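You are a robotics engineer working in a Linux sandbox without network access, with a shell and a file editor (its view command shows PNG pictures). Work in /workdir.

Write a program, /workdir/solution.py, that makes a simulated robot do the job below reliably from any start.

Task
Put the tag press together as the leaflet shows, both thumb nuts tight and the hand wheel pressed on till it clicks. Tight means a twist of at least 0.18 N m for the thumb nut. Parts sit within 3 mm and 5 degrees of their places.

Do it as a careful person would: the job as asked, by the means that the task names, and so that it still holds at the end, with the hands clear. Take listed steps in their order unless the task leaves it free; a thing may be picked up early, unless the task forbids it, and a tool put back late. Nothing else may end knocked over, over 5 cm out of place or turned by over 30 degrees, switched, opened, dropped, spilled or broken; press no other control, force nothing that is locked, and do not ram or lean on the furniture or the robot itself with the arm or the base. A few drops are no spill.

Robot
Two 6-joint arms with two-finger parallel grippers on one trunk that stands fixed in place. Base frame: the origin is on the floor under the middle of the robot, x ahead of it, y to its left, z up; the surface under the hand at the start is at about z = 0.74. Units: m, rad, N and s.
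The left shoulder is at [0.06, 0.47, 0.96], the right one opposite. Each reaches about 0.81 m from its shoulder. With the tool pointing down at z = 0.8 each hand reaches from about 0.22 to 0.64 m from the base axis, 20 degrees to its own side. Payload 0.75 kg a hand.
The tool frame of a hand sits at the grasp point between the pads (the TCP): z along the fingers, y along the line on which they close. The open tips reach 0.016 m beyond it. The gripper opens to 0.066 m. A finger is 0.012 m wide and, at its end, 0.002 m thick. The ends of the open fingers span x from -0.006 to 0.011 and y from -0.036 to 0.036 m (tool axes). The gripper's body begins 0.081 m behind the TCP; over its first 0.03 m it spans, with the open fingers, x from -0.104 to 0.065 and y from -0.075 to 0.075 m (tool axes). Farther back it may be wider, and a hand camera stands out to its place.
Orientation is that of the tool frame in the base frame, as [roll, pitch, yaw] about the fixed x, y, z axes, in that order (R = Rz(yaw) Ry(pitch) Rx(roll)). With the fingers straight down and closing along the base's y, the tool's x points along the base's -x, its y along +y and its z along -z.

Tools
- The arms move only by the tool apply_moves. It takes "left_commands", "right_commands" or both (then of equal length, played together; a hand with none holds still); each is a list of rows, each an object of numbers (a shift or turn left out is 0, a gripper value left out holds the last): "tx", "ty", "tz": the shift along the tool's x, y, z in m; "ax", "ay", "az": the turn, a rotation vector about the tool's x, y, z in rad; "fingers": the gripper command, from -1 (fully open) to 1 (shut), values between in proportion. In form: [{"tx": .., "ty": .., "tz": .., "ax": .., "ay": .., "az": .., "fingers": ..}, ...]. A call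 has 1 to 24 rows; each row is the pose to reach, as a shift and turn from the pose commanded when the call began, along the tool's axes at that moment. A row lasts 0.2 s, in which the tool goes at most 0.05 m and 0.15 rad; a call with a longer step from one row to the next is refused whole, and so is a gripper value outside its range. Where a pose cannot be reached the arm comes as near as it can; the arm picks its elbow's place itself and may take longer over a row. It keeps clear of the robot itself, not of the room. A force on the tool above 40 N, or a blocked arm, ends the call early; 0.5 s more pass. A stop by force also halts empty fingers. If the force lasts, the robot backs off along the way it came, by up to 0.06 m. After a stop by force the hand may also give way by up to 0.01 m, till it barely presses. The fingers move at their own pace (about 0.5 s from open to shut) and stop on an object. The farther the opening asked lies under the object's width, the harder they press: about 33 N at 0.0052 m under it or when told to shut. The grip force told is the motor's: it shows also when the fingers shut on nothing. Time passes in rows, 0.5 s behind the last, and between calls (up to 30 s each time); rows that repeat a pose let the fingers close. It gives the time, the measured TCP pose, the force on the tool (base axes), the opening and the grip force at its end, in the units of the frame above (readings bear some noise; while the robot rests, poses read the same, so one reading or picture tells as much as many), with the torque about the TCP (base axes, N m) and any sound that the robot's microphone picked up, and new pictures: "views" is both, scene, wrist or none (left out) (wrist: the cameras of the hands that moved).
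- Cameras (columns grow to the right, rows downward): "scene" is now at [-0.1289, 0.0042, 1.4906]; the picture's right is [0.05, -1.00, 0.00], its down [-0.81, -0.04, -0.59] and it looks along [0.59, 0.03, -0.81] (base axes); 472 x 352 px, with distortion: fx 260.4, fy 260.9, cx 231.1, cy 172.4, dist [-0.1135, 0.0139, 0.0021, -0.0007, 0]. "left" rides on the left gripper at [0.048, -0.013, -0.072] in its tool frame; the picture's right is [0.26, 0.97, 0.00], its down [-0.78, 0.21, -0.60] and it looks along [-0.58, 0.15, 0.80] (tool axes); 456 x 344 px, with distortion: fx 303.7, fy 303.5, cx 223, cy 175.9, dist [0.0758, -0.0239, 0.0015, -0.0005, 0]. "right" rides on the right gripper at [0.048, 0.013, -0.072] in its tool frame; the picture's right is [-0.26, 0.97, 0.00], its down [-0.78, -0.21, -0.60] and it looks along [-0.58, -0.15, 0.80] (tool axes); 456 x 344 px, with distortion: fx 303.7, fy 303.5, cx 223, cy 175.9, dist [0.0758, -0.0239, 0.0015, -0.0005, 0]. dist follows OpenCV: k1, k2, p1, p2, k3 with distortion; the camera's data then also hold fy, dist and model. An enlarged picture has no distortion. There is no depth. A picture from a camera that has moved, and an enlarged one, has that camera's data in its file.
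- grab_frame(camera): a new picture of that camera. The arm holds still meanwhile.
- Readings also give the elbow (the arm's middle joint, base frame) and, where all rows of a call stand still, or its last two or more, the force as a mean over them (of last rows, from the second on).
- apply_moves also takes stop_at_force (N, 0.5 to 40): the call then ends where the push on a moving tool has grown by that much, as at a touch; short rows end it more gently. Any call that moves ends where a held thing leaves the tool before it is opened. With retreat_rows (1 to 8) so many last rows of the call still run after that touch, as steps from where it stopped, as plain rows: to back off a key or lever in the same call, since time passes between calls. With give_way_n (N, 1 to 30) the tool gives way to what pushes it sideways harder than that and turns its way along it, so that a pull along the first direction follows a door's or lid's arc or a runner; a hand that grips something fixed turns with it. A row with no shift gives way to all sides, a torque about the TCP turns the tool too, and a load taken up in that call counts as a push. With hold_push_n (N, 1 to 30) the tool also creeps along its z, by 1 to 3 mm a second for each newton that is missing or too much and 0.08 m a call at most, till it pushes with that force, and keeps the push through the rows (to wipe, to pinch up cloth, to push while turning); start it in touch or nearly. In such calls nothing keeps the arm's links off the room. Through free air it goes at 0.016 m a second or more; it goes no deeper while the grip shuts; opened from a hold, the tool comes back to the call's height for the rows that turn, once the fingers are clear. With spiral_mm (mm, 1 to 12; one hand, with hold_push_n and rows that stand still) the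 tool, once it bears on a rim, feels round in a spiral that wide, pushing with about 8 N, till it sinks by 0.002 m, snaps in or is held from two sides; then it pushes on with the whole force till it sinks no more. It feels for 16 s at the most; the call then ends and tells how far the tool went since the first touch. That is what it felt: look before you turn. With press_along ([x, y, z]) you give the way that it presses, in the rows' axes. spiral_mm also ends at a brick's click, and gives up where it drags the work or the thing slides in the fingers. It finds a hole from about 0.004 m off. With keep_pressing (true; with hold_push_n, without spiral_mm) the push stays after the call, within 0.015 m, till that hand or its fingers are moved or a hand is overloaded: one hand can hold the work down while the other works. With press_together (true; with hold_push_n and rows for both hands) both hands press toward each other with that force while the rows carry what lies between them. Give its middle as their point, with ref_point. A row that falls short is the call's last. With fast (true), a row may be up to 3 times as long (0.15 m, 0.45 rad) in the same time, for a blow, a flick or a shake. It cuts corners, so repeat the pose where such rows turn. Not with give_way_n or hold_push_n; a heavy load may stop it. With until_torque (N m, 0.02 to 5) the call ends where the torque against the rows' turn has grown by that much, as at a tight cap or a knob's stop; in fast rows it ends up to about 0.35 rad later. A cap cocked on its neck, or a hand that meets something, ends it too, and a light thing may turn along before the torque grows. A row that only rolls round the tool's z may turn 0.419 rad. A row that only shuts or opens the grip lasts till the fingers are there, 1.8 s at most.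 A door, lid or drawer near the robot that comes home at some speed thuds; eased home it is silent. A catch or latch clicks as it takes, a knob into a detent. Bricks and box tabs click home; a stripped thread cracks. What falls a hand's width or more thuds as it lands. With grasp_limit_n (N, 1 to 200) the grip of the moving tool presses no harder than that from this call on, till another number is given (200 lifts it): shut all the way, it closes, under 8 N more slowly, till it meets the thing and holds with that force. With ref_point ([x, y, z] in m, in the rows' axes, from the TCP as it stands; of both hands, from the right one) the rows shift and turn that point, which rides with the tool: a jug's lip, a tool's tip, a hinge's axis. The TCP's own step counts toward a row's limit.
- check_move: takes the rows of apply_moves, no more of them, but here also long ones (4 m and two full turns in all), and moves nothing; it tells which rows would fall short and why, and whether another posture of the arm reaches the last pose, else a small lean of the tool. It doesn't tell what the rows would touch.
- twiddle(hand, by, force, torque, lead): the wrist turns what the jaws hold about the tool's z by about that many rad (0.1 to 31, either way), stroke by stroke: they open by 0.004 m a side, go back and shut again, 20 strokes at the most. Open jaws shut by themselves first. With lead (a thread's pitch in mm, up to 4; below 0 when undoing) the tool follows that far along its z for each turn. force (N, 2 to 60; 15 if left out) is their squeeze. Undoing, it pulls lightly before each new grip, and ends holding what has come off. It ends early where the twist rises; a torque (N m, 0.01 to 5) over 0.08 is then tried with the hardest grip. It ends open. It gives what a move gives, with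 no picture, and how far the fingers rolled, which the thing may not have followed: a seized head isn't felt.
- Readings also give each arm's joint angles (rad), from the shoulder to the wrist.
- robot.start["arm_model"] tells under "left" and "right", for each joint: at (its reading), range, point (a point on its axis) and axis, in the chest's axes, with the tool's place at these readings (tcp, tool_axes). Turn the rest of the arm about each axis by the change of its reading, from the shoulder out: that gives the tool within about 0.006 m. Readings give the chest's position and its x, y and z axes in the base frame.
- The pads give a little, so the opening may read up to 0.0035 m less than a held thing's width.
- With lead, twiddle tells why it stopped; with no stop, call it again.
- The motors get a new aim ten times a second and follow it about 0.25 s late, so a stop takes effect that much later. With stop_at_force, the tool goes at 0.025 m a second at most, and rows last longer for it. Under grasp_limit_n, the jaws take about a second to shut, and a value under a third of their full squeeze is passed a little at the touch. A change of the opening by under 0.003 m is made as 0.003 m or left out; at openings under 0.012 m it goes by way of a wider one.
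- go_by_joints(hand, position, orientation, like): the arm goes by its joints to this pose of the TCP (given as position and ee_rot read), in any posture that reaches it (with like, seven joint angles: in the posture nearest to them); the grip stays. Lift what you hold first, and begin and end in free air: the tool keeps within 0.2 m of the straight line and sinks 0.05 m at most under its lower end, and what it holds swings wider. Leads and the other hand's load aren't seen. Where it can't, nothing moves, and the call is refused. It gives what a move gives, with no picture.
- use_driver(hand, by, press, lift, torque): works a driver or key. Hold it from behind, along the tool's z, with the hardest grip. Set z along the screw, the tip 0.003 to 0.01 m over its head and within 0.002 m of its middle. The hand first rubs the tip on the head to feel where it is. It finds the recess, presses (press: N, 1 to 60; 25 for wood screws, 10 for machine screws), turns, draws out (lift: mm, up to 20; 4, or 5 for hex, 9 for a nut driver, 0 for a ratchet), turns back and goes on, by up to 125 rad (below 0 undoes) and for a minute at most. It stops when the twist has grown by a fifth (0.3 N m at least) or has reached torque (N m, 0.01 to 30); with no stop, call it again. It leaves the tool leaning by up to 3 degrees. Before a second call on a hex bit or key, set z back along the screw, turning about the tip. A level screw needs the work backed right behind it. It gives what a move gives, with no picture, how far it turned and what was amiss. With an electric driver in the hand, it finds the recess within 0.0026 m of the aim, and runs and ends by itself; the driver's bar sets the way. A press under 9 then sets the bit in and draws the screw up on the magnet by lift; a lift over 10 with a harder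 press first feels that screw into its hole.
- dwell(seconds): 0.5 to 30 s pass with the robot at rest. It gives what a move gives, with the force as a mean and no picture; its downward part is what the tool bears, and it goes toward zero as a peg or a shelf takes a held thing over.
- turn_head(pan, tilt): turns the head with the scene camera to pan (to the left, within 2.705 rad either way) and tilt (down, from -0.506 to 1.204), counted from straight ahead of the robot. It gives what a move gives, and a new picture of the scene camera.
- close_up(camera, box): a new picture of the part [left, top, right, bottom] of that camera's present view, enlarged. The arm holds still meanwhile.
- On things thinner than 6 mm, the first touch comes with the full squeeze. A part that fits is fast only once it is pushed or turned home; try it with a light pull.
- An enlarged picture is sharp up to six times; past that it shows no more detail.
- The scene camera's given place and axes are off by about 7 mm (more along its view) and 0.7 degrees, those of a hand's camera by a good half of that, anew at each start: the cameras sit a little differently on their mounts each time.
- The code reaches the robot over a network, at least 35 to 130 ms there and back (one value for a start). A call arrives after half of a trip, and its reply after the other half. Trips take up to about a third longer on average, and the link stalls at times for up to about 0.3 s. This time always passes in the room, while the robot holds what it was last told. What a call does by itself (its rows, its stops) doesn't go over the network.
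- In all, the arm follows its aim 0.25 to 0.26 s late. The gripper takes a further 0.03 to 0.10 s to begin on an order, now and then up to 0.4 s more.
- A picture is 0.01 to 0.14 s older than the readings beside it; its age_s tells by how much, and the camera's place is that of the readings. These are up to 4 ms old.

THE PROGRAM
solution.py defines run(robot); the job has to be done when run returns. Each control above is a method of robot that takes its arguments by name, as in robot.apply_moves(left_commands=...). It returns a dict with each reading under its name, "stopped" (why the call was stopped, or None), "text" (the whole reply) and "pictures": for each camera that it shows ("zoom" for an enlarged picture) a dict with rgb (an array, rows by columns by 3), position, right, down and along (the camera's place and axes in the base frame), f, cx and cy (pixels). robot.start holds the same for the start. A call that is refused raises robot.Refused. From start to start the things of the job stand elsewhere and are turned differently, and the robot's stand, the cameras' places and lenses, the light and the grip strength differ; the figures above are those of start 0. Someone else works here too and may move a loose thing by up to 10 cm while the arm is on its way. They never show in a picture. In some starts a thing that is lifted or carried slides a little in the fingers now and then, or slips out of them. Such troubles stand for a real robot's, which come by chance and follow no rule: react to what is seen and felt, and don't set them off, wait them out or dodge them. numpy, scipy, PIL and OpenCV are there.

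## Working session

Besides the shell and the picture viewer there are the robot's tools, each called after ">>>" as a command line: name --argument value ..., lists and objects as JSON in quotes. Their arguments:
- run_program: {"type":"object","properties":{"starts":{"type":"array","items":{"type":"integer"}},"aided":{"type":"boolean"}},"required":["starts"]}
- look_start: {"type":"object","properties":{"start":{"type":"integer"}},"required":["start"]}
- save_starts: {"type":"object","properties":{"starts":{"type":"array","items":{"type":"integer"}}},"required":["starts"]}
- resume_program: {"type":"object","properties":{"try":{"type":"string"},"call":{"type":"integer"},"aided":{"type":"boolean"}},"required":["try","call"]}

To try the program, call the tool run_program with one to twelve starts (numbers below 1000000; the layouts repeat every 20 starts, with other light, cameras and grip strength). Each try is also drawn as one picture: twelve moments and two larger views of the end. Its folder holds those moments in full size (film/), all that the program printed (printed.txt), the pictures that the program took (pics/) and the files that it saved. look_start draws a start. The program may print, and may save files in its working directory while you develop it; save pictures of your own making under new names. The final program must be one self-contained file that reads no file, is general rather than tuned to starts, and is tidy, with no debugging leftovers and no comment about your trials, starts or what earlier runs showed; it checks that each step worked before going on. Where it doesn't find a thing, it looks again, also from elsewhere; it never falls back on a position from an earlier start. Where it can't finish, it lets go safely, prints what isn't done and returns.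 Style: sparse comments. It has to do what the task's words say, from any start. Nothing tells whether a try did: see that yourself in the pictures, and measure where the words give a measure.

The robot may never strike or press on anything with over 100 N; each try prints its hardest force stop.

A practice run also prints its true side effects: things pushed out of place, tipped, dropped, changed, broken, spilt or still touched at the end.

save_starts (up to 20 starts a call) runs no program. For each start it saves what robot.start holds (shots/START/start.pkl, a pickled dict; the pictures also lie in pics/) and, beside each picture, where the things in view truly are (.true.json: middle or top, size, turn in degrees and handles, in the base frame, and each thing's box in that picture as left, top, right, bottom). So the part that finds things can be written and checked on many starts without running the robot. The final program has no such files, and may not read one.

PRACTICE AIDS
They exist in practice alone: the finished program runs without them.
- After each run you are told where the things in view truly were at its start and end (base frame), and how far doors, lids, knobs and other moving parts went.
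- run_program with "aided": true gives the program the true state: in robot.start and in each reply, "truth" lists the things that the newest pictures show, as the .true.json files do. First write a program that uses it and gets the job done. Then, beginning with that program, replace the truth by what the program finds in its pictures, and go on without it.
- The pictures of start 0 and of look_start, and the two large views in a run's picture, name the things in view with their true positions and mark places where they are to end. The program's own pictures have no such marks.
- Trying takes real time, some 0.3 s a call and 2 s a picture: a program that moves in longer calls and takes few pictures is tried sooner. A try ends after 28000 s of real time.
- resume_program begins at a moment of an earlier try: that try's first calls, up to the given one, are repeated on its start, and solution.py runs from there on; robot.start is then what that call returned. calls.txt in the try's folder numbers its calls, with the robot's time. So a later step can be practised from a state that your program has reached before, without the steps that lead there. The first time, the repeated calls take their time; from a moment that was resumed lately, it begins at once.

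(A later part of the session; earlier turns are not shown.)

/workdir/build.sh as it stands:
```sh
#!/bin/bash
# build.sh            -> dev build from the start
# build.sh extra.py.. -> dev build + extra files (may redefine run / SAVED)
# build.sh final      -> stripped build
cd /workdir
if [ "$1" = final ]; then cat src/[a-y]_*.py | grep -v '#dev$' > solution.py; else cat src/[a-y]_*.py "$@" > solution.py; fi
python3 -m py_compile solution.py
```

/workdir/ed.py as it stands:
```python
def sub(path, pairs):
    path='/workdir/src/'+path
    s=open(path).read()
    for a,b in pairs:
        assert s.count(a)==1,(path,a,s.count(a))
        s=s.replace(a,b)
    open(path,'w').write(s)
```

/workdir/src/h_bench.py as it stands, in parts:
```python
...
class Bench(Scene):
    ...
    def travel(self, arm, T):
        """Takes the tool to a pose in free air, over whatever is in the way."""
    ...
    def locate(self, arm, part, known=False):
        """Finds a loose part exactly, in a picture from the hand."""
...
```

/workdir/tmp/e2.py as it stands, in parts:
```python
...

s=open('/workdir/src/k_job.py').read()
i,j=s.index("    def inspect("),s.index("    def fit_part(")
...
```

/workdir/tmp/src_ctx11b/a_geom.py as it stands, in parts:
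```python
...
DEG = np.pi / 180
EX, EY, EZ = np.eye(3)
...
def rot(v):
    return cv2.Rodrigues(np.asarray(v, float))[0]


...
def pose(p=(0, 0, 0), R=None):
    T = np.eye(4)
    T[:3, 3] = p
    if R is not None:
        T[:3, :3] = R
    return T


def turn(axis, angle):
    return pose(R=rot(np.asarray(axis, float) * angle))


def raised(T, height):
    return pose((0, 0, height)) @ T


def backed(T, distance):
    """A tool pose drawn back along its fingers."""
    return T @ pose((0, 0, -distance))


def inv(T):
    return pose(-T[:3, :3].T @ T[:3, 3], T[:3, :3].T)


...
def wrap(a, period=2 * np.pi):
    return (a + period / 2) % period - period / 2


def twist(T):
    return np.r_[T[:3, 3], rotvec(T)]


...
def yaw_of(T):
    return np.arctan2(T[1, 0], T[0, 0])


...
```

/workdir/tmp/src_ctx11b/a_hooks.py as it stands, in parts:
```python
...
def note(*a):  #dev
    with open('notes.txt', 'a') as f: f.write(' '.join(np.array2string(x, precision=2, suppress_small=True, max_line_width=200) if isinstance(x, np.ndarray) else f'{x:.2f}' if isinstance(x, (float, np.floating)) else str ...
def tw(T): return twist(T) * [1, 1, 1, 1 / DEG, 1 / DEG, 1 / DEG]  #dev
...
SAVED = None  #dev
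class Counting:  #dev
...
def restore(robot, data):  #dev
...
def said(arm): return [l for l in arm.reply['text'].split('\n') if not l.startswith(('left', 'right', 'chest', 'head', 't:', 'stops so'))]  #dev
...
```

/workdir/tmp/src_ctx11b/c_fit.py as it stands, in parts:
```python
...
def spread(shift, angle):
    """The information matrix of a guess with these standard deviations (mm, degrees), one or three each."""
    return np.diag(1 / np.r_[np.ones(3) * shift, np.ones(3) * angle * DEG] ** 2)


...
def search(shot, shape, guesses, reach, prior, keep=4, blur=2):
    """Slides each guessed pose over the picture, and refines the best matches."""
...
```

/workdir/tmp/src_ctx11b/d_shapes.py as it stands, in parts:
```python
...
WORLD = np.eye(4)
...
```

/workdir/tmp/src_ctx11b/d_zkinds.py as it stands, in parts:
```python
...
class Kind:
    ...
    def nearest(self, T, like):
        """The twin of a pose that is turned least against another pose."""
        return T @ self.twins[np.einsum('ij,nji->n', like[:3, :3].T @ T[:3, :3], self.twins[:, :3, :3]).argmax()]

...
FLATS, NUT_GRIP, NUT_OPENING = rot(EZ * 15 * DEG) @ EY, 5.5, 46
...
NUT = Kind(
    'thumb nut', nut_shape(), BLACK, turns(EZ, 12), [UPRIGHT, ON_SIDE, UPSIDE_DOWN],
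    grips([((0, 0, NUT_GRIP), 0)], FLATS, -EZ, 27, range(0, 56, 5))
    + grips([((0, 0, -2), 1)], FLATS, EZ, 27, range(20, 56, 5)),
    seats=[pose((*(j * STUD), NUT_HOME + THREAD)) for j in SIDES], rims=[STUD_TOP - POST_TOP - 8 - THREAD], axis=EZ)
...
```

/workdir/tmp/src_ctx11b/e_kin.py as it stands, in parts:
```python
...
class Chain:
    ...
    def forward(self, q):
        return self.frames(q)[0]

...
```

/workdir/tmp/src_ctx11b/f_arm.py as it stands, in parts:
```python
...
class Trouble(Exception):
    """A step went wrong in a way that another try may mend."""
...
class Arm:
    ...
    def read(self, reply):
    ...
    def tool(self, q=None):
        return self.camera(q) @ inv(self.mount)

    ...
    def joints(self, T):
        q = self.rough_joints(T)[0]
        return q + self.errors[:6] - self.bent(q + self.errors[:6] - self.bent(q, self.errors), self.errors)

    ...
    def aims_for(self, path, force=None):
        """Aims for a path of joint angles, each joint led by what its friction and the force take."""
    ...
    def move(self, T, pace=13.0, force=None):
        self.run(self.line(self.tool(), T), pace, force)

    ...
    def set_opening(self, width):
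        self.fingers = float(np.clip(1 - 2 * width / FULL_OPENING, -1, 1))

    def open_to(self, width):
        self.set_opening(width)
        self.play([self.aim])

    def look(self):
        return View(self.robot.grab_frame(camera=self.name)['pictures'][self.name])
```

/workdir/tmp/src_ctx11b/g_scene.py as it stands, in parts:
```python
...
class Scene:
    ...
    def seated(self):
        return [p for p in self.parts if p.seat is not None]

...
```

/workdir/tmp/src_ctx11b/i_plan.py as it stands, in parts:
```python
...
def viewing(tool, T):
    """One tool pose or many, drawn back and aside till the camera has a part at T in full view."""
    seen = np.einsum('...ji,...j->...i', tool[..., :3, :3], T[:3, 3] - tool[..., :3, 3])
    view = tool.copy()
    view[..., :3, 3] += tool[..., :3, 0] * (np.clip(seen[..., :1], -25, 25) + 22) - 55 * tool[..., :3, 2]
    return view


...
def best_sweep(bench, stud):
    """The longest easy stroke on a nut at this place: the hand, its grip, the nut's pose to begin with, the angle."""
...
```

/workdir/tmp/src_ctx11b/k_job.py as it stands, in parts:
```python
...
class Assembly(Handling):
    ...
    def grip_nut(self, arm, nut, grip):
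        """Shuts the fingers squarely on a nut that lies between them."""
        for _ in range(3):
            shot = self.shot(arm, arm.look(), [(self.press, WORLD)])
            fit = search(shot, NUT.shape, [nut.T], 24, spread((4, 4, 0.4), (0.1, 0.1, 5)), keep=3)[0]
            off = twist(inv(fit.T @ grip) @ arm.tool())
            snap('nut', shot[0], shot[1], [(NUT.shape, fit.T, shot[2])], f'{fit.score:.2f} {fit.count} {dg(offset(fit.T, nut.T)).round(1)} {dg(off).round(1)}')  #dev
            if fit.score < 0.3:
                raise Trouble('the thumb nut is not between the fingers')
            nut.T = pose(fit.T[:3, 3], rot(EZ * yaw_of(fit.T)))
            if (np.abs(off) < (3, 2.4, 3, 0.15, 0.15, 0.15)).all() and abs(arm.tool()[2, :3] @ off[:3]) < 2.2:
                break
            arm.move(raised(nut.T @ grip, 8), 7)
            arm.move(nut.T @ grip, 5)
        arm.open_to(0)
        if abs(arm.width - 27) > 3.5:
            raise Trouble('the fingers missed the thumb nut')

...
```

```bash
cd /workdir && cat src/a_hooks.py && grep -n "nut\b\|NUT\|stroke" runs/053_start78/notes.txt | cut -c1-220 | tail -70
```

```text
import pickle, time, traceback  #dev
LOG = []; np.set_printoptions(suppress=True)  #dev
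def note(*a):  #dev
    with open('notes.txt', 'a') as f: f.write(' '.join(np.array2string(x, precision=2, suppress_small=True, max_line_width=200) if isinstance(x, np.ndarray) else f'{x:.2f}' if isinstance(x, (float, np.floating)) else str(x) for x in a) + '\n')  #dev
def tw(T): return twist(T) * [1, 1, 1, 1 / DEG, 1 / DEG, 1 / DEG]  #dev
def snap(tag, view, cam, items, text=''):  #dev
    im = cv2.resize((255 * (view.rgb / 255.) ** 0.7).astype(np.uint8), None, fx=1.5, fy=1.5, interpolation=cv2.INTER_CUBIC)  #dev
    for k, it in enumerate(items):  #dev
        b = inv(cam); P, uv, n = view.outline(it[0], b @ it[1], [(s, b @ U, g) for s, U, g in (it[2] if len(it) > 2 else ())])  #dev
        for q in uv: cv2.circle(im, (int(round((q[0] + .5) * 1.5 - .5)), int(round((q[1] + .5) * 1.5 - .5))), 1, [(0, 255, 0), (0, 255, 255), (255, 255, 0), (255, 128, 0), (255, 255, 255), (0, 128, 255)][k % 6], -1)  #dev
    n = len(LOG); LOG.append(tag); cv2.putText(im, f'{n} {tag} {text}', (4, 16), 0, 0.5, (255, 255, 0))  #dev
    cv2.imwrite(f's{n:03d}_{tag}.jpg', im[:, :, ::-1], [cv2.IMWRITE_JPEG_QUALITY, 92]); note(f'  [s{n:03d}_{tag}]', text)  #dev
import io, base64, zlib  #dev
SAVED = None  #dev
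class Counting:  #dev
    def __init__(s, r): s.r, s.n, s.start, s.Refused, s.t, s.truth = r, 0, r.start, r.Refused, 0, []  #dev
    def __getattr__(s, k):  #dev
        def f(**kw):  #dev
            s.n += 1; out = getattr(s.r, k)(**kw); s.t = out.get('t', s.t); s.truth += [out['truth']] if out.get('truth') and out.get('pictures') else []; return out  #dev
        return f  #dev
def _names():  #dev
    N = {k: v for k, v in globals().items() if isinstance(v, (type, Kind, Shape))}  #dev
    for i, k in enumerate(KINDS):  #dev
        N[f'stand{i}'] = k.stand or k  #dev
        N.update({f'grip{i}_{j}': g for j, g in enumerate(k.grips)})  #dev
    return N  #dev
def record(tag, job, view, *args):  #dev
    checkpoint(job, f'r{len(LOG):03d}_{tag}.pkl', (dict(rgb=view.rgb, f=view.f[0], fy=view.f[1], cx=view.c[0], cy=view.c[1], dist=view.dist, position=view.told[:3, 3] / 1000, right=view.told[:3, 0], down=view.told[:3, 1], along=view.told[:3, 2]),) + args)  #dev
def raw(view): return dict(rgb=view.rgb, f=view.f[0], fy=view.f[1], cx=view.c[0], cy=view.c[1], dist=view.dist, position=view.told[:3, 3] / 1000, right=view.told[:3, 0], down=view.told[:3, 1], along=view.told[:3, 2])  #dev
def record_shots(tag, job, shots, *args): checkpoint(job, f'q{len(LOG):03d}_{tag}.pkl', ([(raw(v), c, o) for v, c, o in shots], list(job.robot.truth[-14:])) + args)  #dev
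def checkpoint(job, name=None, more=None):  #dev
    ids = {id(v): k for k, v in _names().items()}; ids[id(job.robot)] = 'robot'  #dev
    class P(pickle.Pickler):  #dev
        def persistent_id(s, o): return ids.get(id(o))  #dev
        def reducer_override(s, o):  #dev
            if type(o) is View: return _rebuild, (View, {k: v for k, v in vars(o).items() if k not in ('rgb', 'tone', '_maps')})  #dev
            if type(o) is Arm: return _rebuild, (Arm, {**vars(o), '_hands': {}, 'reply': {}, 'other': None})  #dev
            return NotImplemented  #dev
    ids[id(_rebuild)] = '_rebuild'  #dev
    if name: return P(open(name, 'wb')).dump(((job, more), job.robot.n))  #dev
    with open(f'ckpt_{job.robot.n}.pkl', 'wb') as f: P(f).dump((job, job.robot.n))  #dev
    note('CHECKPOINT', job.robot.n, 't', job.robot.t, 'cpu', time.process_time(), time.strftime('%H:%M:%S'))  #dev
def _rebuild(c, d):  #dev
    o = c.__new__(c); o.__dict__.update(d); return o  #dev
def restore(robot, data):  #dev
    N = {**_names(), 'robot': robot, '_rebuild': _rebuild}  #dev
    class U(pickle.Unpickler):  #dev
        def persistent_load(s, k): return N[k]  #dev
    job, robot.n = U(io.BytesIO(data)).load()  #dev
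    if isinstance(job, tuple): return job  #dev
    for a in job.arms:  #dev
        if not hasattr(a, 'play_range'): a.play_range = a.PLAY.copy(); a.aim = a.q + a.tension()  #dev
        if not hasattr(a, 'busy'): a.busy = False  #dev
        if not hasattr(a, 'heard'): a.heard = ''  #dev
    if not hasattr(job, 'tried'): job.tried = []  #dev
    if not hasattr(job, 'mistaken'): job.mistaken = []  #dev
    for p in job.parts: p.fast = getattr(p, 'fast', False)  #dev
    job.arms[0].other, job.arms[1].other = job.arms[::-1]  #dev
    job.update_press()  #dev
    return job  #dev
def said(arm): return [l for l in arm.reply['text'].split('\n') if not l.startswith(('left', 'right', 'chest', 'head', 't:', 'stops so'))]  #dev
def dg(x): return x * [1, 1, 1, 57.3, 57.3, 57.3]  #dev
531:===== a thumb nut is not in its place
532:PLAN thumb nut right 3.35 1 seat [-20.  43. 123.] grip [  0.01   0.    14.01 173.26  22.81 -30.55] tool [-131.9  -171.31   21.04 -124.79  109.41   21.76]
544:GRASP thumb nut miss [ 1.25  0.2  -0.78 -0.04  0.01 -0.07] after [ 0.68  0.02 -0.59  0.07 -0.   -0.07] width 26.40 27 33.20
595:===== a thumb nut is not tight
601:  [s205_nut] 0.53 177 [-0.1 -0.7  1.   0.  -0.   0.6] [ 4.2 -0.4  1.2  0.2  0.2  1. ]
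602:  [s206_nut] 0.57 177 [-0.3 -0.6  0.2  0.   0.   0.4] [-2.6 -2.6 -2.5  0.6  0.   0. ]
603:  [s207_nut] 0.55 177 [ 0.4 -0.3  0.1  0.  -0.  -1.7] [ 0.4  1.5  3.  -1.  -0.  -1.5]
604:stroke 123.57 121.90 [-1.02 -2.18  3.74  0.06 -0.24  0.07] [-5.56 -9.83  1.54] [ 0.29 -0.15  0.17] 25.80 1257.80
605:  [s208_nut] 0.59 177 [-0.1  0.4  0.   0.  -0.  -0.9] [ 0.3  0.2  2.  -0.5 -0.  -0.8]
606:stroke 123.16 119.09 [-2.64 -2.25  1.56  0.35 -0.28  0.24] [ -6.48 -10.29   4.22] [ 0.22 -0.12  0.1 ] 26.20 1269.50
607:  [s209_nut] 0.59 177 [ 0.1  0.3 -0.3  0.  -0.   1. ] [-3.5  0.8 -2.7  0.8 -0.5  0.8]
608:  [s210_nut] 0.60 177 [-0.3 -0.4 -0.1  0.  -0.   0.8] [-4.4 -2.  -3.1  0.8 -0.1  0.5]
609:  [s211_nut] 0.59 177 [ 0.   0.1  0.1  0.  -0.  -0.2] [-1.9  0.6 -0.1  0.  -0.2 -0.2]
610:stroke 122.52 121.62 [-3.09 -2.43  1.66  0.36 -0.21  0.08] [ -7.03 -11.44   3.81] [ 0.4  -0.13  0.08] 26.80 1287.40
611:  [s212_nut] 0.60 177 [-0.1  0.3 -0.   0.  -0.  -0.9] [-2.6  1.6 -1.2 -0.5 -0.2 -1.1]
612:  [s213_nut] 0.62 177 [-0.5 -0.5 -0.2  0.   0.  -0.4] [-2.4 -1.4 -2.   0.1  0.1 -0.4]
613:  [s214_nut] 0.59 177 [ 0.2  0.1  0.3  0.  -0.   0.4] [-0.5 -1.4 -0.9  0.8 -0.1  0.4]
614:stroke 122.20 119.18 [-3.33 -1.88  1.63  0.45 -0.02  0.48] [ -7.76 -12.21   2.76] [ 0.27 -0.18  0.12] 25.60 1306.00
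615:  [s215_nut] 0.61 177 [ 0.3 -0.  -0.2  0.   0.  -2.9] [-0.4  3.4 -1.2 -1.9  0.1 -2.2]
616:  [s216_nut] 0.60 177 [-0.2 -0.2  0.3  0.   0.  -0.5] [ 1.6 -0.2  0.6 -0.5  0.3 -0.7]
617:stroke 121.88 116.58 [-2.95 -1.71  1.58  0.22 -0.16  0.15] [ -7.41 -11.73   2.9 ] [ 0.27 -0.07  0.09] 26.40 1321.80
618:  [s217_nut] 0.60 177 [0.1 0.4 0.1 0.  0.  0.1] [-1.9  1.7 -0.9 -0.2 -0.   0.1]
619:stroke 121.56 120.08 [-2.66 -2.22  1.37  0.53 -0.32 -0.09] [-10.15 -14.45   4.31] [ 0.31 -0.06  0.16] 26.80 1333.10
620:  [s218_nut] 0.50 177 [-0.4 -0.7  0.3 -0.  -0.   3.3] [-5.   2.7  2.8  1.5  0.2  1.9]
621:  [s219_nut] 0.62 177 [-0.1  0.4 -0.2  0.   0.   7.1] [-3.9 -0.5 -1.3  3.8 -0.2  5.7]
622:  [s220_nut] 0.52 177 [ 0.5  2.   0.   0.  -0.   1.4] [1.4 5.8 0.8 0.5 0.1 1.2]
623:stroke 121.27 131.80 [ 7.07  1.44 -2.92  0.15  0.98 -0.26] [-15.35 -18.53  -3.8 ] [0.38 0.18 0.11] 25.80 1356.80
624:  [s221_nut] 0.65 160 [-8.4  7.4 -0.2  0.   0.  -1.9] [ 6.3 -5.  -6.7 -1.3  0.4 -1.6]
625:  [s222_nut] 0.64 164 [-0.   0.   0.1  0.   0.  -0.5] [ 0.6 -0.3  0.7 -0.   0.1 -0.5]
626:stroke 120.72 117.66 [-2.7  -1.6   0.92  0.33 -0.16  0.24] [ -8.33 -13.02   3.73] [ 0.26 -0.02  0.1 ] 26.40 1372.80
627:  [s223_nut] 0.62 162 [-0.1  0.1 -0.1  0.   0.   0.4] [-1.4  3.1  2.4 -0.1  0.2  0.3]
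628:  [s224_nut] 0.65 163 [-0.1 -0.   0.   0.   0.  -0. ] [-1.9 -2.  -3.1  0.4 -0.2 -0.3]
629:  [s225_nut] 0.64 164 [-0.1 -0.   0.   0.   0.  -0.1] [-0.  -1.1 -1.3  0.3 -0.1 -0.1]
630:stroke 120.29 120.23 [-2.92 -0.78  1.03  0.27 -0.32  0.14] [ -8.06 -12.46   2.67] [ 0.29 -0.12  0.14] 26.80 1391.40
631:  [s226_nut] 0.66 163 [ 0.4  0.2  0.1  0.   0.  -1.2] [-2.5  2.5 -1.5 -0.8  0.2 -1.2]
632:  [s227_nut] 0.66 163 [-0.2  0.1 -0.1  0.   0.  -0.4] [-1.1 -1.7 -2.3  0.1 -0.1 -0.7]
633:  [s228_nut] 0.63 163 [ 0.1 -0.2  0.1  0.   0.  -0.3] [ 0.8  0.2 -0.8 -0.3 -0.  -0.2]
634:stroke 119.93 118.08 [-2.53 -1.39  1.    0.1  -0.5   0.07] [ -5.49 -10.62   1.39] [ 0.41 -0.24  0.17] 25.80 1409.70
635:  [s229_nut] 0.65 163 [-0.   0.2  0.2  0.   0.  -1.2] [ 2.7  0.5  0.7 -0.6  0.2 -1. ]
636:stroke 119.69 118.85 [-2.74 -1.45  1.51  0.63  0.02  0.22] [ -8.04 -12.78   3.64] [0.34 0.   0.1 ] 26.40 1421.50
637:  [s230_nut] 0.65 162 [ 0.2  0.  -0.2  0.1  0.   0.4] [-2.3  3.3 -3.4 -0.2  0.2  0.6]
638:  [s231_nut] 0.64 162 [-0.5  0.2 -0.1  0.   0.   0.6] [-2.  -2.3 -1.6  0.7 -0.1  0.2]
639:  [s232_nut] 0.63 162 [ 0.4 -0.3  0.3  0.   0.  -0.5] [ 0.2 -0.1  0.2 -0.1  0.2 -0.4]
640:stroke 119.27 120.47 [-2.38 -1.58  1.19  0.19 -0.37  0.4 ] [ -6.61 -11.01   2.35] [ 0.29 -0.13  0.14] 26.80 1439.40
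641:  [s233_nut] 0.67 162 [-0.1  0.2 -0.   0.   0.  -1. ] [-0.8  0.3 -0.4 -0.1  0.  -1. ]
642:stroke 118.84 119.05 [-2.77 -1.47  1.65  0.24  0.13  0.1 ] [ -8.8  -13.86   3.08] [ 0.44 -0.1   0.13] 25.60 1450.80
643:  [s234_nut] 0.60 160 [ 0.3 -0.6  0.1  0.   0.  -1.1] [-3.   4.4  3.5 -1.3  0.3 -1. ]
644:  [s235_nut] 0.64 161 [-0.4  0.3 -0.3  0.   0.  -0.2] [ 0.3 -0.8 -0.3  0.3 -0.1 -0.6]
645:stroke 118.32 118.78 [-2.77 -1.25  1.31  0.06 -0.56 -0.  ] [ -6.06 -10.36   5.69] [0.33 0.   0.13] 26.20 1472.80
646:  [s236_nut] 0.63 161 [ 0.2  0.1 -0.1  0.   0.   2.2] [-2.7  1.2 -3.5  1.2 -0.2  1.7]
647:  [s237_nut] 0.63 162 [-0.4 -0.1  0.3  0.1  0.   0.4] [-2.1 -2.  -0.9  0.4 -0.2  0. ]
648:stroke 118.09 122.60 [-2.46 -0.62  1.02  0.13 -1.06 -0.04] [-2.47 -4.64 10.32] [ 0.05 -0.05  0.14] 26.80 1490.30
649:  [s238_nut] 0.66 162 [ 0.2  0.3 -0.2  0.   0.  -1. ] [-4.6 -1.9 -9.1  0.3 -0.9 -1.1]
650:  [s239_nut] 0.67 161 [ 0.2  0.1  0.2  0.   0.  -0.9] [ 1.  -1.6  0.3 -0.4  0.1 -0.4]
651:stroke 117.58 118.08 [-2.67 -0.9   0.88 -0.06 -0.9  -0.32] [-3.62 -6.59  8.42] [0.12 0.1  0.18] 25.60 1509.20
652:  [s240_nut] 0.64 162 [ 0.1  0.4  0.1  0.   0.  -0.4] [-5.8 -3.3 -6.8  0.9 -0.9 -0.9]
653:  [s241_nut] 0.66 161 [-0.1 -0.4 -0.1  0.   0.  -0.2] [-2.8 -2.3 -4.3  0.2 -0.2 -0.7]
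654:  [s242_nut] 0.64 159 [ 0.3  0.  -0.1  0.   0.  -1.2] [ 2.4  0.9  0.9 -0.8  0.2 -0.8]
655:stroke 117.01 118.19 [-2.04 -1.33  0.8   0.18 -0.52  0.21] [ -7.28 -11.31   6.26] [0.06 0.08 0.18] 26.20 1530.40
656:  [s243_nut] 0.67 161 [-0.5  0.7  0.1  0.   0.   1.6] [-5.5 -1.5 -5.5  1.6 -0.6  1.1]
657:  [s244_nut] 0.68 161 [ 0.1 -0.4 -0.2  0.   0.   0.8] [-2.1 -3.1 -4.   0.9 -0.2  0.3]
658:  [s245_nut] 0.64 160 [ 0.2  0.1  0.2  0.   0.  -0.4] [ 1.   0.1  0.1 -0.   0.  -0.4]
659:stroke 116.74 121.97 [-2.62 -0.98  1.07  0.32 -0.65  0.28] [ -8.47 -14.51   4.13] [0.   0.2  0.13] 26.80 1551.50
660:  [s246_nut] 0.68 160 [-0.3  0.1  0.1  0.   0.  -1.1] [-1.4  0.9  0.  -0.2  0.  -1.3]
662:stroke 116.39 24.77 [ 0.14 -0.4  -0.16 -0.24  0.17  0.08] [-4.01 -5.03 -1.41] [0.19 0.05 0.21] 25.60 1562.60
663:  [s247_nut] 0.59 159 [ 0.6 -0.2 -0.2 -0.   0.  -1.8] [-2.5  5.3 -0.2 -1.2  0.1 -1.7]
664:  [s248_nut] 0.61 159 [ 0.1  0.6  0.  -0.  -0.   0.3] [ 0.3  2.9  0.9 -0.1  0.3  0.3]
665:  [s249_nut] 0.64 159 [-0.  -0.4  0.1 -0.  -0.  -0.1] [-1.8  0.4 -0.6 -0.1 -0.1 -0.4]
667:stroke 116.20 10.00 [ 0.02 -0.29  0.18  1.12 -0.19  0.88] [1.96 1.09 2.14] [-0.13  0.19  0.17] 25.80 1578.70
670:NUT True [-27.17  56.54 115.08   0.25  -0.1   52.54]
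```

```bash
cd /workdir && grep -n "CHECKPOINT\|=====\|SWEEP\|^NUT\|^stroke" runs/053_start59/notes.txt | cut -c1-170 | tail -52; grep -n "TWIST\|NUT_HOME\|NUT_OPENING\|PITCH" src/*.py | grep -v k_job; grep -n "def best_sweep" -A32 src/i_plan.py
```

```text
20:CHECKPOINT 9 t 8.60 cpu 18.81 16:25:57
21:===== a forked bearing is not in its place
77:CHECKPOINT 57 t 113.20 cpu 29.01 16:28:11
78:===== a forked bearing is not in its place
116:CHECKPOINT 99 t 183.80 cpu 33.99 16:29:51
117:===== a black roller is not in its place
164:CHECKPOINT 147 t 273.50 cpu 48.22 16:32:38
165:===== a bed plate is not in its place
197:CHECKPOINT 182 t 337.00 cpu 60.17 16:34:10
198:===== a steel roller is not in its place
263:CHECKPOINT 243 t 434.10 cpu 67.20 16:37:42
264:===== a brass block is not in its place
321:CHECKPOINT 289 t 534.30 cpu 90.54 16:40:29
322:===== a brass block is not in its place
359:CHECKPOINT 328 t 601.70 cpu 99.12 16:42:37
360:===== a bridge is not in its place
390:CHECKPOINT 359 t 663.10 cpu 114.62 16:43:53
391:===== a thumb nut is not in its place
419:CHECKPOINT 387 t 702.70 cpu 119.62 16:44:42
420:===== a thumb nut is not tight
421:SWEEP right 300.00 [ 17.2  -43.75 136.5  178.46  23.49   0.  ]
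430:stroke 123.23 299.97 [-0.98  0.26  0.22  0.04 -0.01  0.01] [6.74 6.25 0.23] [0.12 0.17 0.11] 26.20 736.50
432:stroke 122.20 297.84 [-0.9   0.85  0.37  0.22  0.04 -0.2 ] [8.02 8.86 0.1 ] [0.03 0.02 0.09] 26.00 756.80
434:stroke 121.14 301.18 [-0.45  0.54  0.05  0.12  0.03 -0.16] [7.84 8.27 0.69] [0.04 0.03 0.12] 26.60 776.70
436:stroke 120.13 302.12 [-0.9   0.62 -0.01  0.04 -0.09 -0.18] [7.09 8.18 0.6 ] [-0.16 -0.1   0.15] 26.60 795.90
438:stroke 119.06 300.36 [-0.58  0.53  0.14  0.03  0.01 -0.08] [4.24 4.37 0.04] [0.05 0.01 0.09] 25.80 815.80
440:stroke 118.11 300.65 [-0.26  0.17 -0.13 -0.08  0.24 -0.44] [12.17 12.91 -0.44] [-0.11  0.24  0.15] 26.60 839.60
443:stroke 117.08 301.73 [-0.67  0.48  0.31 -0.23  0.08 -0.33] [ 9.28  9.96 -0.01] [-0.04 -0.25  0.12] 26.50 869.00
446:stroke 116.04 90.14 [-0.53 -0.76 -0.13  0.28 -0.19 -1.62] [-6.69 -7.87  0.09] [0.23 0.05 0.05] 25.60 885.00
451:stroke 115.77 5.00 [ 0.56 -0.11  0.08  0.06  0.4  -0.44] [8.73 8.93 4.05] [-0.13  0.19  0.2 ] 26.80 900.20
455:NUT True [  18.9   -43.15  114.92   -0.51   -0.1  -177.83]
456:CHECKPOINT 462 t 903.40 cpu 125.48 16:51:50
457:===== a thumb nut is not in its place
486:CHECKPOINT 495 t 957.30 cpu 131.73 16:52:58
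487:===== a thumb nut is not tight
488:SWEEP left 300.00 [ -20.25   45.89  136.5   132.71 -121.61    0.  ]
494:stroke 122.38 279.29 [-0.95  0.21 -0.18  0.07 -0.07 -0.29] [  8.81 -12.35  -0.41] [ 0.04 -0.03  0.12] 26.60 979.20
496:stroke 121.57 302.59 [-0.33  0.2   0.14 -0.12 -0.02 -0.52] [ 6.95 -9.93  2.76] [0.21 0.14 0.13] 26.60 999.20
499:stroke 120.57 301.03 [-0.2   0.32  0.    0.09  0.18 -0.45] [  8.36 -11.41  -1.18] [-0.08  0.04  0.11] 25.80 1024.10
501:stroke 119.59 301.94 [ 0.09  0.56  0.54 -0.06  0.17 -0.15] [  8.   -11.71   0.98] [-0.02  0.15  0.1 ] 26.50 1044.10
503:stroke 118.70 303.32 [ 0.1   0.45  0.29  0.06 -0.05 -0.51] [ 5.08 -7.45  0.33] [-0.15  0.03  0.11] 26.60 1064.20
505:stroke 117.42 301.41 [-0.44  0.04  0.48 -0.23  0.23 -0.06] [ 5.08 -8.18  0.21] [-0.36 -0.06  0.12] 25.80 1088.80
507:stroke 116.48 301.52 [-0.42  0.14  0.88 -0.18  0.17 -0.18] [  7.79 -11.36  -0.26] [-0.11 -0.03  0.14] 26.60 1113.80
510:stroke 115.58 145.52 [0.39 0.04 0.37 0.04 0.36 1.71] [-8.98 11.43 -8.39] [-0.27 -0.26  0.11] 25.70 1133.80
513:stroke 115.02 15.00 [-2.8  -0.16 -0.12 -0.22 -0.08 -0.18] [-4.13  6.11 -8.08] [0.01 0.17 0.13] 25.70 1142.80
516:NUT True [-20.18  44.01 114.88   0.12  -0.49  47.92]
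517:CHECKPOINT 561 t 1145.80 cpu 136.80 16:59:42
518:===== a hand wheel is not in its place
553:CHECKPOINT 605 t 1228.40 cpu 142.92 17:02:31
src/d_zkinds.py:74:FLATS, NUT_GRIP, NUT_OPENING = rot(EZ * 15 * DEG) @ EY, 5.5, 46
src/d_zkinds.py:75:NUT_HOME, PITCH, THREAD, TWIST = POST_TOP + 16, 1.25, 7.0, 0.24
src/d_zkinds.py:118:    seats=[pose((*(j * STUD), NUT_HOME + THREAD)) for j in SIDES], rims=[STUD_TOP - POST_TOP - 8 - THREAD], axis=EZ)
src/i_plan.py:201:                if bench.gap(apply(raised(tools[k], NUT_HOME - stud[2]), arm.hand(NUT_OPENING)[3])) < 10:
191:def best_sweep(bench, stud):
192-    """The longest easy stroke on a nut at this place: the hand, its grip, the nut's pose to begin with, the angle."""
193-    best = -np.inf, None
194-    turned = np.array([pose(stud) @ turn(EZ, -a * DEG) for a in range(0, 720, 10)])
195-    for arm in bench.arms:
196-        for tilt in range(-55, 56, 5):
197-            grip = Grip((0, 0, NUT_GRIP), FLATS, rot(FLATS * tilt * DEG) @ -EZ, 27).T
198-            tools = turned @ grip
199-            strain = np.maximum(arm.strain(tools), arm.strain(raised(tools, 10)))
200-            for k in np.nonzero(strain[:36] < 6)[0]:
201-                if bench.gap(apply(raised(tools[k], NUT_HOME - stud[2]), arm.hand(NUT_OPENING)[3])) < 10:
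202-                    strain[k::36] = np.inf
203-            doubt = bench.misgiving(arm, tools)
204-            smooth = np.abs(np.diff(arm.rough_joints(tools)[0], axis=0)).max(1) < 30 * DEG
205-            for first in range(36):
206-                for last in range(first + 6, first + 34, 3):
207-                    if not smooth[first:last].all() or strain[first:last + 1].max() > 6:
208-                        break
209-                    merit = np.log(last - first) - abs(tilt) / 60 - (strain[first:last + 1].max() + doubt[first]) / 8
210-                    if merit > best[0]:
211-                        best = merit, (arm, grip, turned[first], (last - first) * 10 * DEG)
212-    if best[1] is None:
213-        raise Trouble('no hand can turn the thumb nut')
214-    return best[1]
```

```bash
cd /workdir && python3 - <<'E'
from ed import sub
sub('k_job.py', [("""        for _ in range(3):
            shot = self.shot(arm, arm.look(), [(self.press, WORLD)])
            fit = search(shot, NUT.shape""", """        for tries in range(8):
            shot = self.shot(arm, arm.look(), [(self.press, WORLD)])
            fit = search(shot, NUT.shape"""),
("""            if (np.abs(off) < (3, 2.4, 3, 0.15, 0.15, 0.15)).all() and abs(arm.tool()[2, :3] @ off[:3]) < 2.2:
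                break
            arm.move(raised(nut.T @ grip, 8), 7)
            arm.move(nut.T @ grip, 5)
        arm.open_to(0)
""", """            off = np.abs(np.r_[off, arm.tool()[2, :3] @ off[:3]])
            if (off < np.array([3, 2.4, 3, 0.15, 0.15, 0.15, 2.2]) * (1 + tries / 10)).all():
                break
            arm.move(raised(nut.T @ grip, 8), 7)
            arm.move(nut.T @ grip, 5)
        else:
            raise Trouble('the hand did not get to the thumb nut')
        arm.open_to(0)
""")])
E
cat > exp/tq.py <<'E'

def run(robot):
    robot = Counting(robot)
    job = restore(robot, SAVED)
    nut = [p for p in job.seated() if p.kind is NUT and p.fast][-1]
    arm, grip, first, sweep = best_sweep(job, nut.T[:3, 3])
    first = first @ turn(EZ, -100 * DEG)
    at_start = lambda T: NUT.nearest(pose(T[:3, 3], rot(EZ * yaw_of(T))), first)
    arm.set_opening(NUT_OPENING)
    for T in (viewing(first @ grip, nut.T), backed(first @ grip, 25)):
        job.travel(arm, T)
        job.locate(arm, nut, known=True)
    nut.T = at_start(nut.T)
    arm.move(nut.T @ grip, 6)

    def sweep_slowly(tag, angles, look):
        axis, start, N0 = pose(nut.T[:3, 3]), arm.tool(), nut.T
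        path = [arm.joints(axis @ turn(EZ, -a * DEG) @ inv(axis) @ start) for a in angles]
        aims = arm.aims_for(path, 0 * EZ)
        T = N0
        for a, aim in zip(angles, aims):
            back, rows = inv(arm.chain.forward(arm.aim - arm.SAG)), []
            x = twist(back @ arm.chain.forward(aim - arm.SAG)) * [0.001, 0.001, 0.001, 1, 1, 1]
            rows = [dict(zip(('tx', 'ty', 'tz', 'ax', 'ay', 'az', 'fingers'), map(float, [*x, arm.fingers])))] * 4
            arm.read(robot.apply_moves(**{f'{arm.name}_commands': rows})); arm.aim = aim
            hand = -tw(inv(axis) @ arm.tool() @ inv(start) @ axis)[5]
            seen = np.nan
            if look:
                shot = job.shot(arm, arm.look(), [(job.press, WORLD)])
                fit = search(shot, NUT.shape, [T], 12, spread((2, 2, 0.4), (0.1, 0.1, 2)), keep=3)[0]
                T = fit.T
                seen = -wrap(yaw_of(fit.T) - yaw_of(N0)) / DEG
            note(tag, a, 'hand', hand, 'nut', seen, 'mz', arm.moment[2], 'w', arm.width, arm.force, said(arm))
        return T

    sweep_slowly('free', np.r_[2:21:2.0, 18:-1:-2.0], False)
    job.grip_nut(arm, nut, grip)
    nut.T = sweep_slowly('grip', np.r_[1:13:1.0, 11:-12:-1.0, -14:-60:-3.0], True)
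    arm.open_to(NUT_OPENING)
    arm.move(backed(arm.tool(), 30))
E
./resume.sh 053_start59 462 exp/tq.py
```

```text
runs/053_start59
```

>>> resume_program --try "053_start59" --call 462

```text
start 59: the program ran to its end; ended at 1030 s after 134 calls; force stops 0; side effects: none; picture: runs/054_start59/film.png
truly, at the start (base frame, m): forked bearing middle [0.295, 0.115, 0.772], turned -90.0 degrees; brass pressure block middle [0.268, -0.267, 0.755], turned 26.0 degrees; forked bearing middle [0.297, 0.227, 0.772], turned -50.0 degrees; brass pressure block middle [0.335, -0.176, 0.755], turned -173.0 degrees; black roller middle [0.365, 0.165, 0.76], turned 0.0 degrees; steel roller middle [0.425, 0.154, 0.76], turned 1.0 degrees; press bed plate middle [0.49, 0.172, 0.76], turned 0.0 degrees; press bridge middle [0.488, -0.17, 0.76], turned -90.0 degrees; thumb nut middle [0.264, 0.018, 0.754], turned -127.0 degrees; thumb nut middle [0.281, -0.142, 0.754], turned -104.0 degrees; hand wheel middle [0.466, -0.269, 0.76], turned 180.0 degrees; tag press frame middle [0.4, -0.01, 0.807], turned -90.0 degrees; tag press board middle [0.39, -0.01, 0.748], turned -90.0 degrees; tea towel middle [0.593, 0.427, 0.762], its own corners [[0.729, 0.441, 0.741], [0.609, 0.489, 0.741], [0.466, 0.343, 0.741], [0.573, 0.48, 0.77]], 20% lying open; tag press leaflet middle [0.685, -0.023, 0.873], turned -86.0 degrees
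truly, at the end (base frame, m): forked bearing middle [0.4, -0.055, 0.796], turned 90.0 degrees; brass pressure block middle [0.4, -0.054, 0.835], turned -90.0 degrees; black roller middle [0.4, -0.013, 0.785], turned 180.0 degrees; steel roller middle [0.4, -0.022, 0.821], turned 0.0 degrees; press bed plate middle [0.401, -0.011, 0.803], turned 90.0 degrees; press bridge middle [0.399, -0.011, 0.85], turned -90.0 degrees; thumb nut middle [0.264, 0.017, 0.754], turned -127.0 degrees; thumb nut middle [0.42, -0.055, 0.862], turned -85.0 degrees; hand wheel middle [0.466, -0.27, 0.76], turned 180.0 degrees; tag press frame middle [0.4, -0.012, 0.807], turned -90.0 degrees; tag press board middle [0.39, -0.011, 0.748], turned -90.0 degrees; tag press leaflet middle [0.685, -0.023, 0.873], turned -86.0 degrees; tea towel middle [0.593, 0.427, 0.762], its own corners [[0.729, 0.441, 0.741], [0.609, 0.489, 0.741], [0.466, 0.343, 0.741], [0.573, 0.48, 0.77]], 20% lying open
```

```bash
cd /workdir && ./build.sh && grep "^free\|^grip" runs/054_start59/notes.txt | cut -c1-130
```

```text
free 2.00 hand 1.83 nut nan mz 0.13 w 45.80 [-1.56 -1.59  1.95] []
free 4.00 hand 3.77 nut nan mz 0.08 w 45.80 [ -9.93 -10.96  -0.47] []
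free 6.00 hand 6.03 nut nan mz 0.10 w 45.80 [-7.91 -9.11 -0.11] []
free 8.00 hand 7.80 nut nan mz 0.14 w 45.80 [-8.38 -9.44  0.21] []
free 10.00 hand 9.62 nut nan mz 0.10 w 45.80 [-0.75 -0.44  1.39] []
free 12.00 hand 11.81 nut nan mz 0.12 w 45.80 [-8.44 -9.47 -0.18] []
free 14.00 hand 13.70 nut nan mz 0.12 w 45.80 [-1.53 -1.26  0.73] []
free 16.00 hand 15.70 nut nan mz 0.10 w 45.80 [1.43 2.14 0.83] []
free 18.00 hand 17.69 nut nan mz 0.11 w 45.80 [5.   5.6  1.86] []
free 20.00 hand 19.83 nut nan mz 0.13 w 45.80 [ -9.66 -10.63  -0.99] []
free 18.00 hand 17.88 nut nan mz -0.07 w 45.80 [-1.51 -1.13  0.93] []
free 16.00 hand 15.99 nut nan mz -0.17 w 45.80 [-7.78 -8.22 -0.65] []
free 14.00 hand 13.81 nut nan mz -0.12 w 45.80 [-0.52  0.44  0.88] []
free 12.00 hand 11.62 nut nan mz -0.07 w 45.80 [-2.5  -2.08  0.42] []
free 10.00 hand 10.02 nut nan mz -0.11 w 45.80 [-1.76 -1.21  2.3 ] []
free 8.00 hand 8.01 nut nan mz -0.07 w 45.80 [10.6  12.66 -0.72] []
free 6.00 hand 6.17 nut nan mz -0.05 w 45.80 [10.32 12.17 -1.11] []
free 4.00 hand 3.89 nut nan mz -0.11 w 45.80 [ 5.45  6.47 -1.83] []
free 2.00 hand 2.00 nut nan mz -0.09 w 45.80 [10.5  12.03 -0.84] []
free 0.00 hand -0.12 nut nan mz -0.09 w 45.80 [ 9.41 10.53 -0.82] []
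grip 1.00 hand 0.63 nut 0.26 mz 0.20 w 25.90 [1.8  0.66 5.15] []
grip 2.00 hand 1.72 nut -0.05 mz 0.33 w 25.80 [2.65 1.46 5.77] []
grip 3.00 hand 2.52 nut 0.33 mz 0.29 w 25.80 [-3.87 -5.9   0.58] []
grip 4.00 hand 3.61 nut 1.15 mz 0.27 w 25.70 [-2.91 -4.56  0.77] []
grip 5.00 hand 4.42 nut 1.29 mz 0.35 w 25.60 [-2.71 -4.27  1.12] []
grip 6.00 hand 5.21 nut 2.40 mz 0.36 w 25.60 [-1.66 -3.03  2.16] []
grip 7.00 hand 6.08 nut 2.69 mz 0.36 w 25.60 [ -8.76 -10.04  -2.58] []
grip 8.00 hand 7.45 nut 3.33 mz 0.41 w 25.60 [-5.06 -6.83 -0.48] []
grip 9.00 hand 8.03 nut 4.37 mz 0.35 w 25.60 [ -9.83 -12.56  -1.87] []
grip 10.00 hand 9.23 nut 5.39 mz 0.40 w 25.60 [-1.64 -3.12  1.74] []
grip 11.00 hand 10.03 nut 6.13 mz 0.38 w 25.70 [1.99 0.98 3.07] []
grip 12.00 hand 11.30 nut 6.99 mz 0.41 w 25.70 [-5.92 -8.54  0.1 ] []
grip 11.00 hand 11.12 nut 7.49 mz -0.25 w 25.70 [-0.85 -0.7   2.67] []
grip 10.00 hand 10.43 nut 7.74 mz -0.29 w 25.60 [2.53 2.74 4.44] []
grip 9.00 hand 9.34 nut 7.04 mz -0.31 w 25.60 [-2.13 -2.01  2.74] []
grip 8.00 hand 8.60 nut 6.09 mz -0.35 w 25.60 [-6.99 -7.21  0.35] []
grip 7.00 hand 7.23 nut 5.67 mz -0.31 w 25.60 [2.53 3.24 4.42] []
grip 6.00 hand 6.54 nut 5.17 mz -0.31 w 25.60 [-1.04 -0.6   4.  ] []
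grip 5.00 hand 5.45 nut 3.89 mz -0.32 w 25.60 [ 5.95  7.06 -1.57] []
grip 4.00 hand 4.36 nut 2.40 mz -0.28 w 25.60 [11.3  13.08 -1.4 ] []
grip 3.00 hand 3.61 nut 1.18 mz -0.30 w 25.60 [11.2  13.16 -1.72] []
grip 2.00 hand 2.35 nut 0.47 mz -0.26 w 25.60 [10.41 12.51 -2.4 ] []
grip 1.00 hand 1.55 nut -0.36 mz -0.29 w 25.60 [10.91 13.1  -2.18] []
grip 0.00 hand 0.23 nut -1.52 mz -0.33 w 25.60 [10.07 11.85 -2.6 ] []
grip -1.00 hand -0.74 nut -2.35 mz -0.22 w 25.60 [10.89 12.45 -0.13] []
grip -2.00 hand -1.61 nut -3.19 mz -0.27 w 25.60 [ 6.33  7.98 -2.8 ] []
grip -3.00 hand -2.87 nut -4.18 mz -0.25 w 25.60 [ 0.42  1.51 -6.15] []
grip -4.00 hand -3.67 nut -5.04 mz -0.24 w 25.60 [ 0.7   1.08 -6.17] []
grip -5.00 hand -4.59 nut -5.91 mz -0.22 w 25.60 [ 5.21  6.26 -4.64] []
grip -6.00 hand -5.56 nut -6.65 mz -0.18 w 25.60 [ 5.13  6.11 -4.5 ] []
grip -7.00 hand -6.71 nut -7.47 mz -0.19 w 25.60 [ 5.48  6.27 -4.2 ] []
grip -8.00 hand -7.86 nut -8.66 mz -0.19 w 25.60 [ 8.68  9.48 -2.74] []
grip -9.00 hand -8.78 nut -9.21 mz -0.15 w 25.60 [ 1.25  1.63 -5.77] []
grip -10.00 hand -9.75 nut -10.29 mz -0.15 w 25.60 [ 1.09  1.25 -5.88] []
grip -11.00 hand -10.78 nut -11.60 mz -0.17 w 25.60 [ 1.01  1.28 -5.97] []
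grip -14.00 hand -14.21 nut -14.65 mz -0.10 w 25.60 [10.97 12.54 -0.53] []
grip -17.00 hand -16.90 nut -16.83 mz -0.15 w 25.60 [ 3.35  3.96 -4.89] []
grip -20.00 hand -19.76 nut -19.15 mz -0.15 w 25.60 [ 4.07  4.26 -3.29] []
grip -23.00 hand -23.08 nut -22.68 mz -0.12 w 25.60 [ 7.05  8.   -2.05] []
grip -26.00 hand -26.06 nut -25.28 mz -0.13 w 25.60 [ 5.45  6.01 -2.11] []
grip -29.00 hand -28.87 nut -26.96 mz -0.10 w 25.60 [10.24 12.05 -0.08] []
grip -32.00 hand -31.85 nut -29.69 mz -0.13 w 25.60 [ -6.86  -7.6  -10.22] []
grip -35.00 hand -35.16 nut -31.82 mz -0.13 w 25.60 [ 1.57  1.55 -5.54] []
grip -38.00 hand -37.86 nut -33.89 mz -0.13 w 25.60 [ 9.03  9.91 -0.85] []
grip -41.00 hand -41.06 nut -35.88 mz -0.16 w 25.60 [ 1.88  2.   -4.29] []
grip -44.00 hand -43.75 nut -38.43 mz -0.12 w 25.60 [10.04 10.62  0.32] []
grip -47.00 hand -47.07 nut -41.05 mz -0.12 w 25.60 [-5.7  -6.51 -7.22] []
grip -50.00 hand -50.05 nut -43.92 mz -0.14 w 25.60 [ 3.28  3.38 -2.88] []
grip -53.00 hand -52.86 nut -46.02 mz -0.16 w 25.60 [ 6.57  7.5  -0.95] []
grip -56.00 hand -55.66 nut -47.56 mz -0.17 w 25.60 [ 2.24  1.68 -2.56] []
grip -59.00 hand -58.87 nut -47.53 mz -0.17 w 25.60 [ 1.2   0.85 -3.38] []
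```

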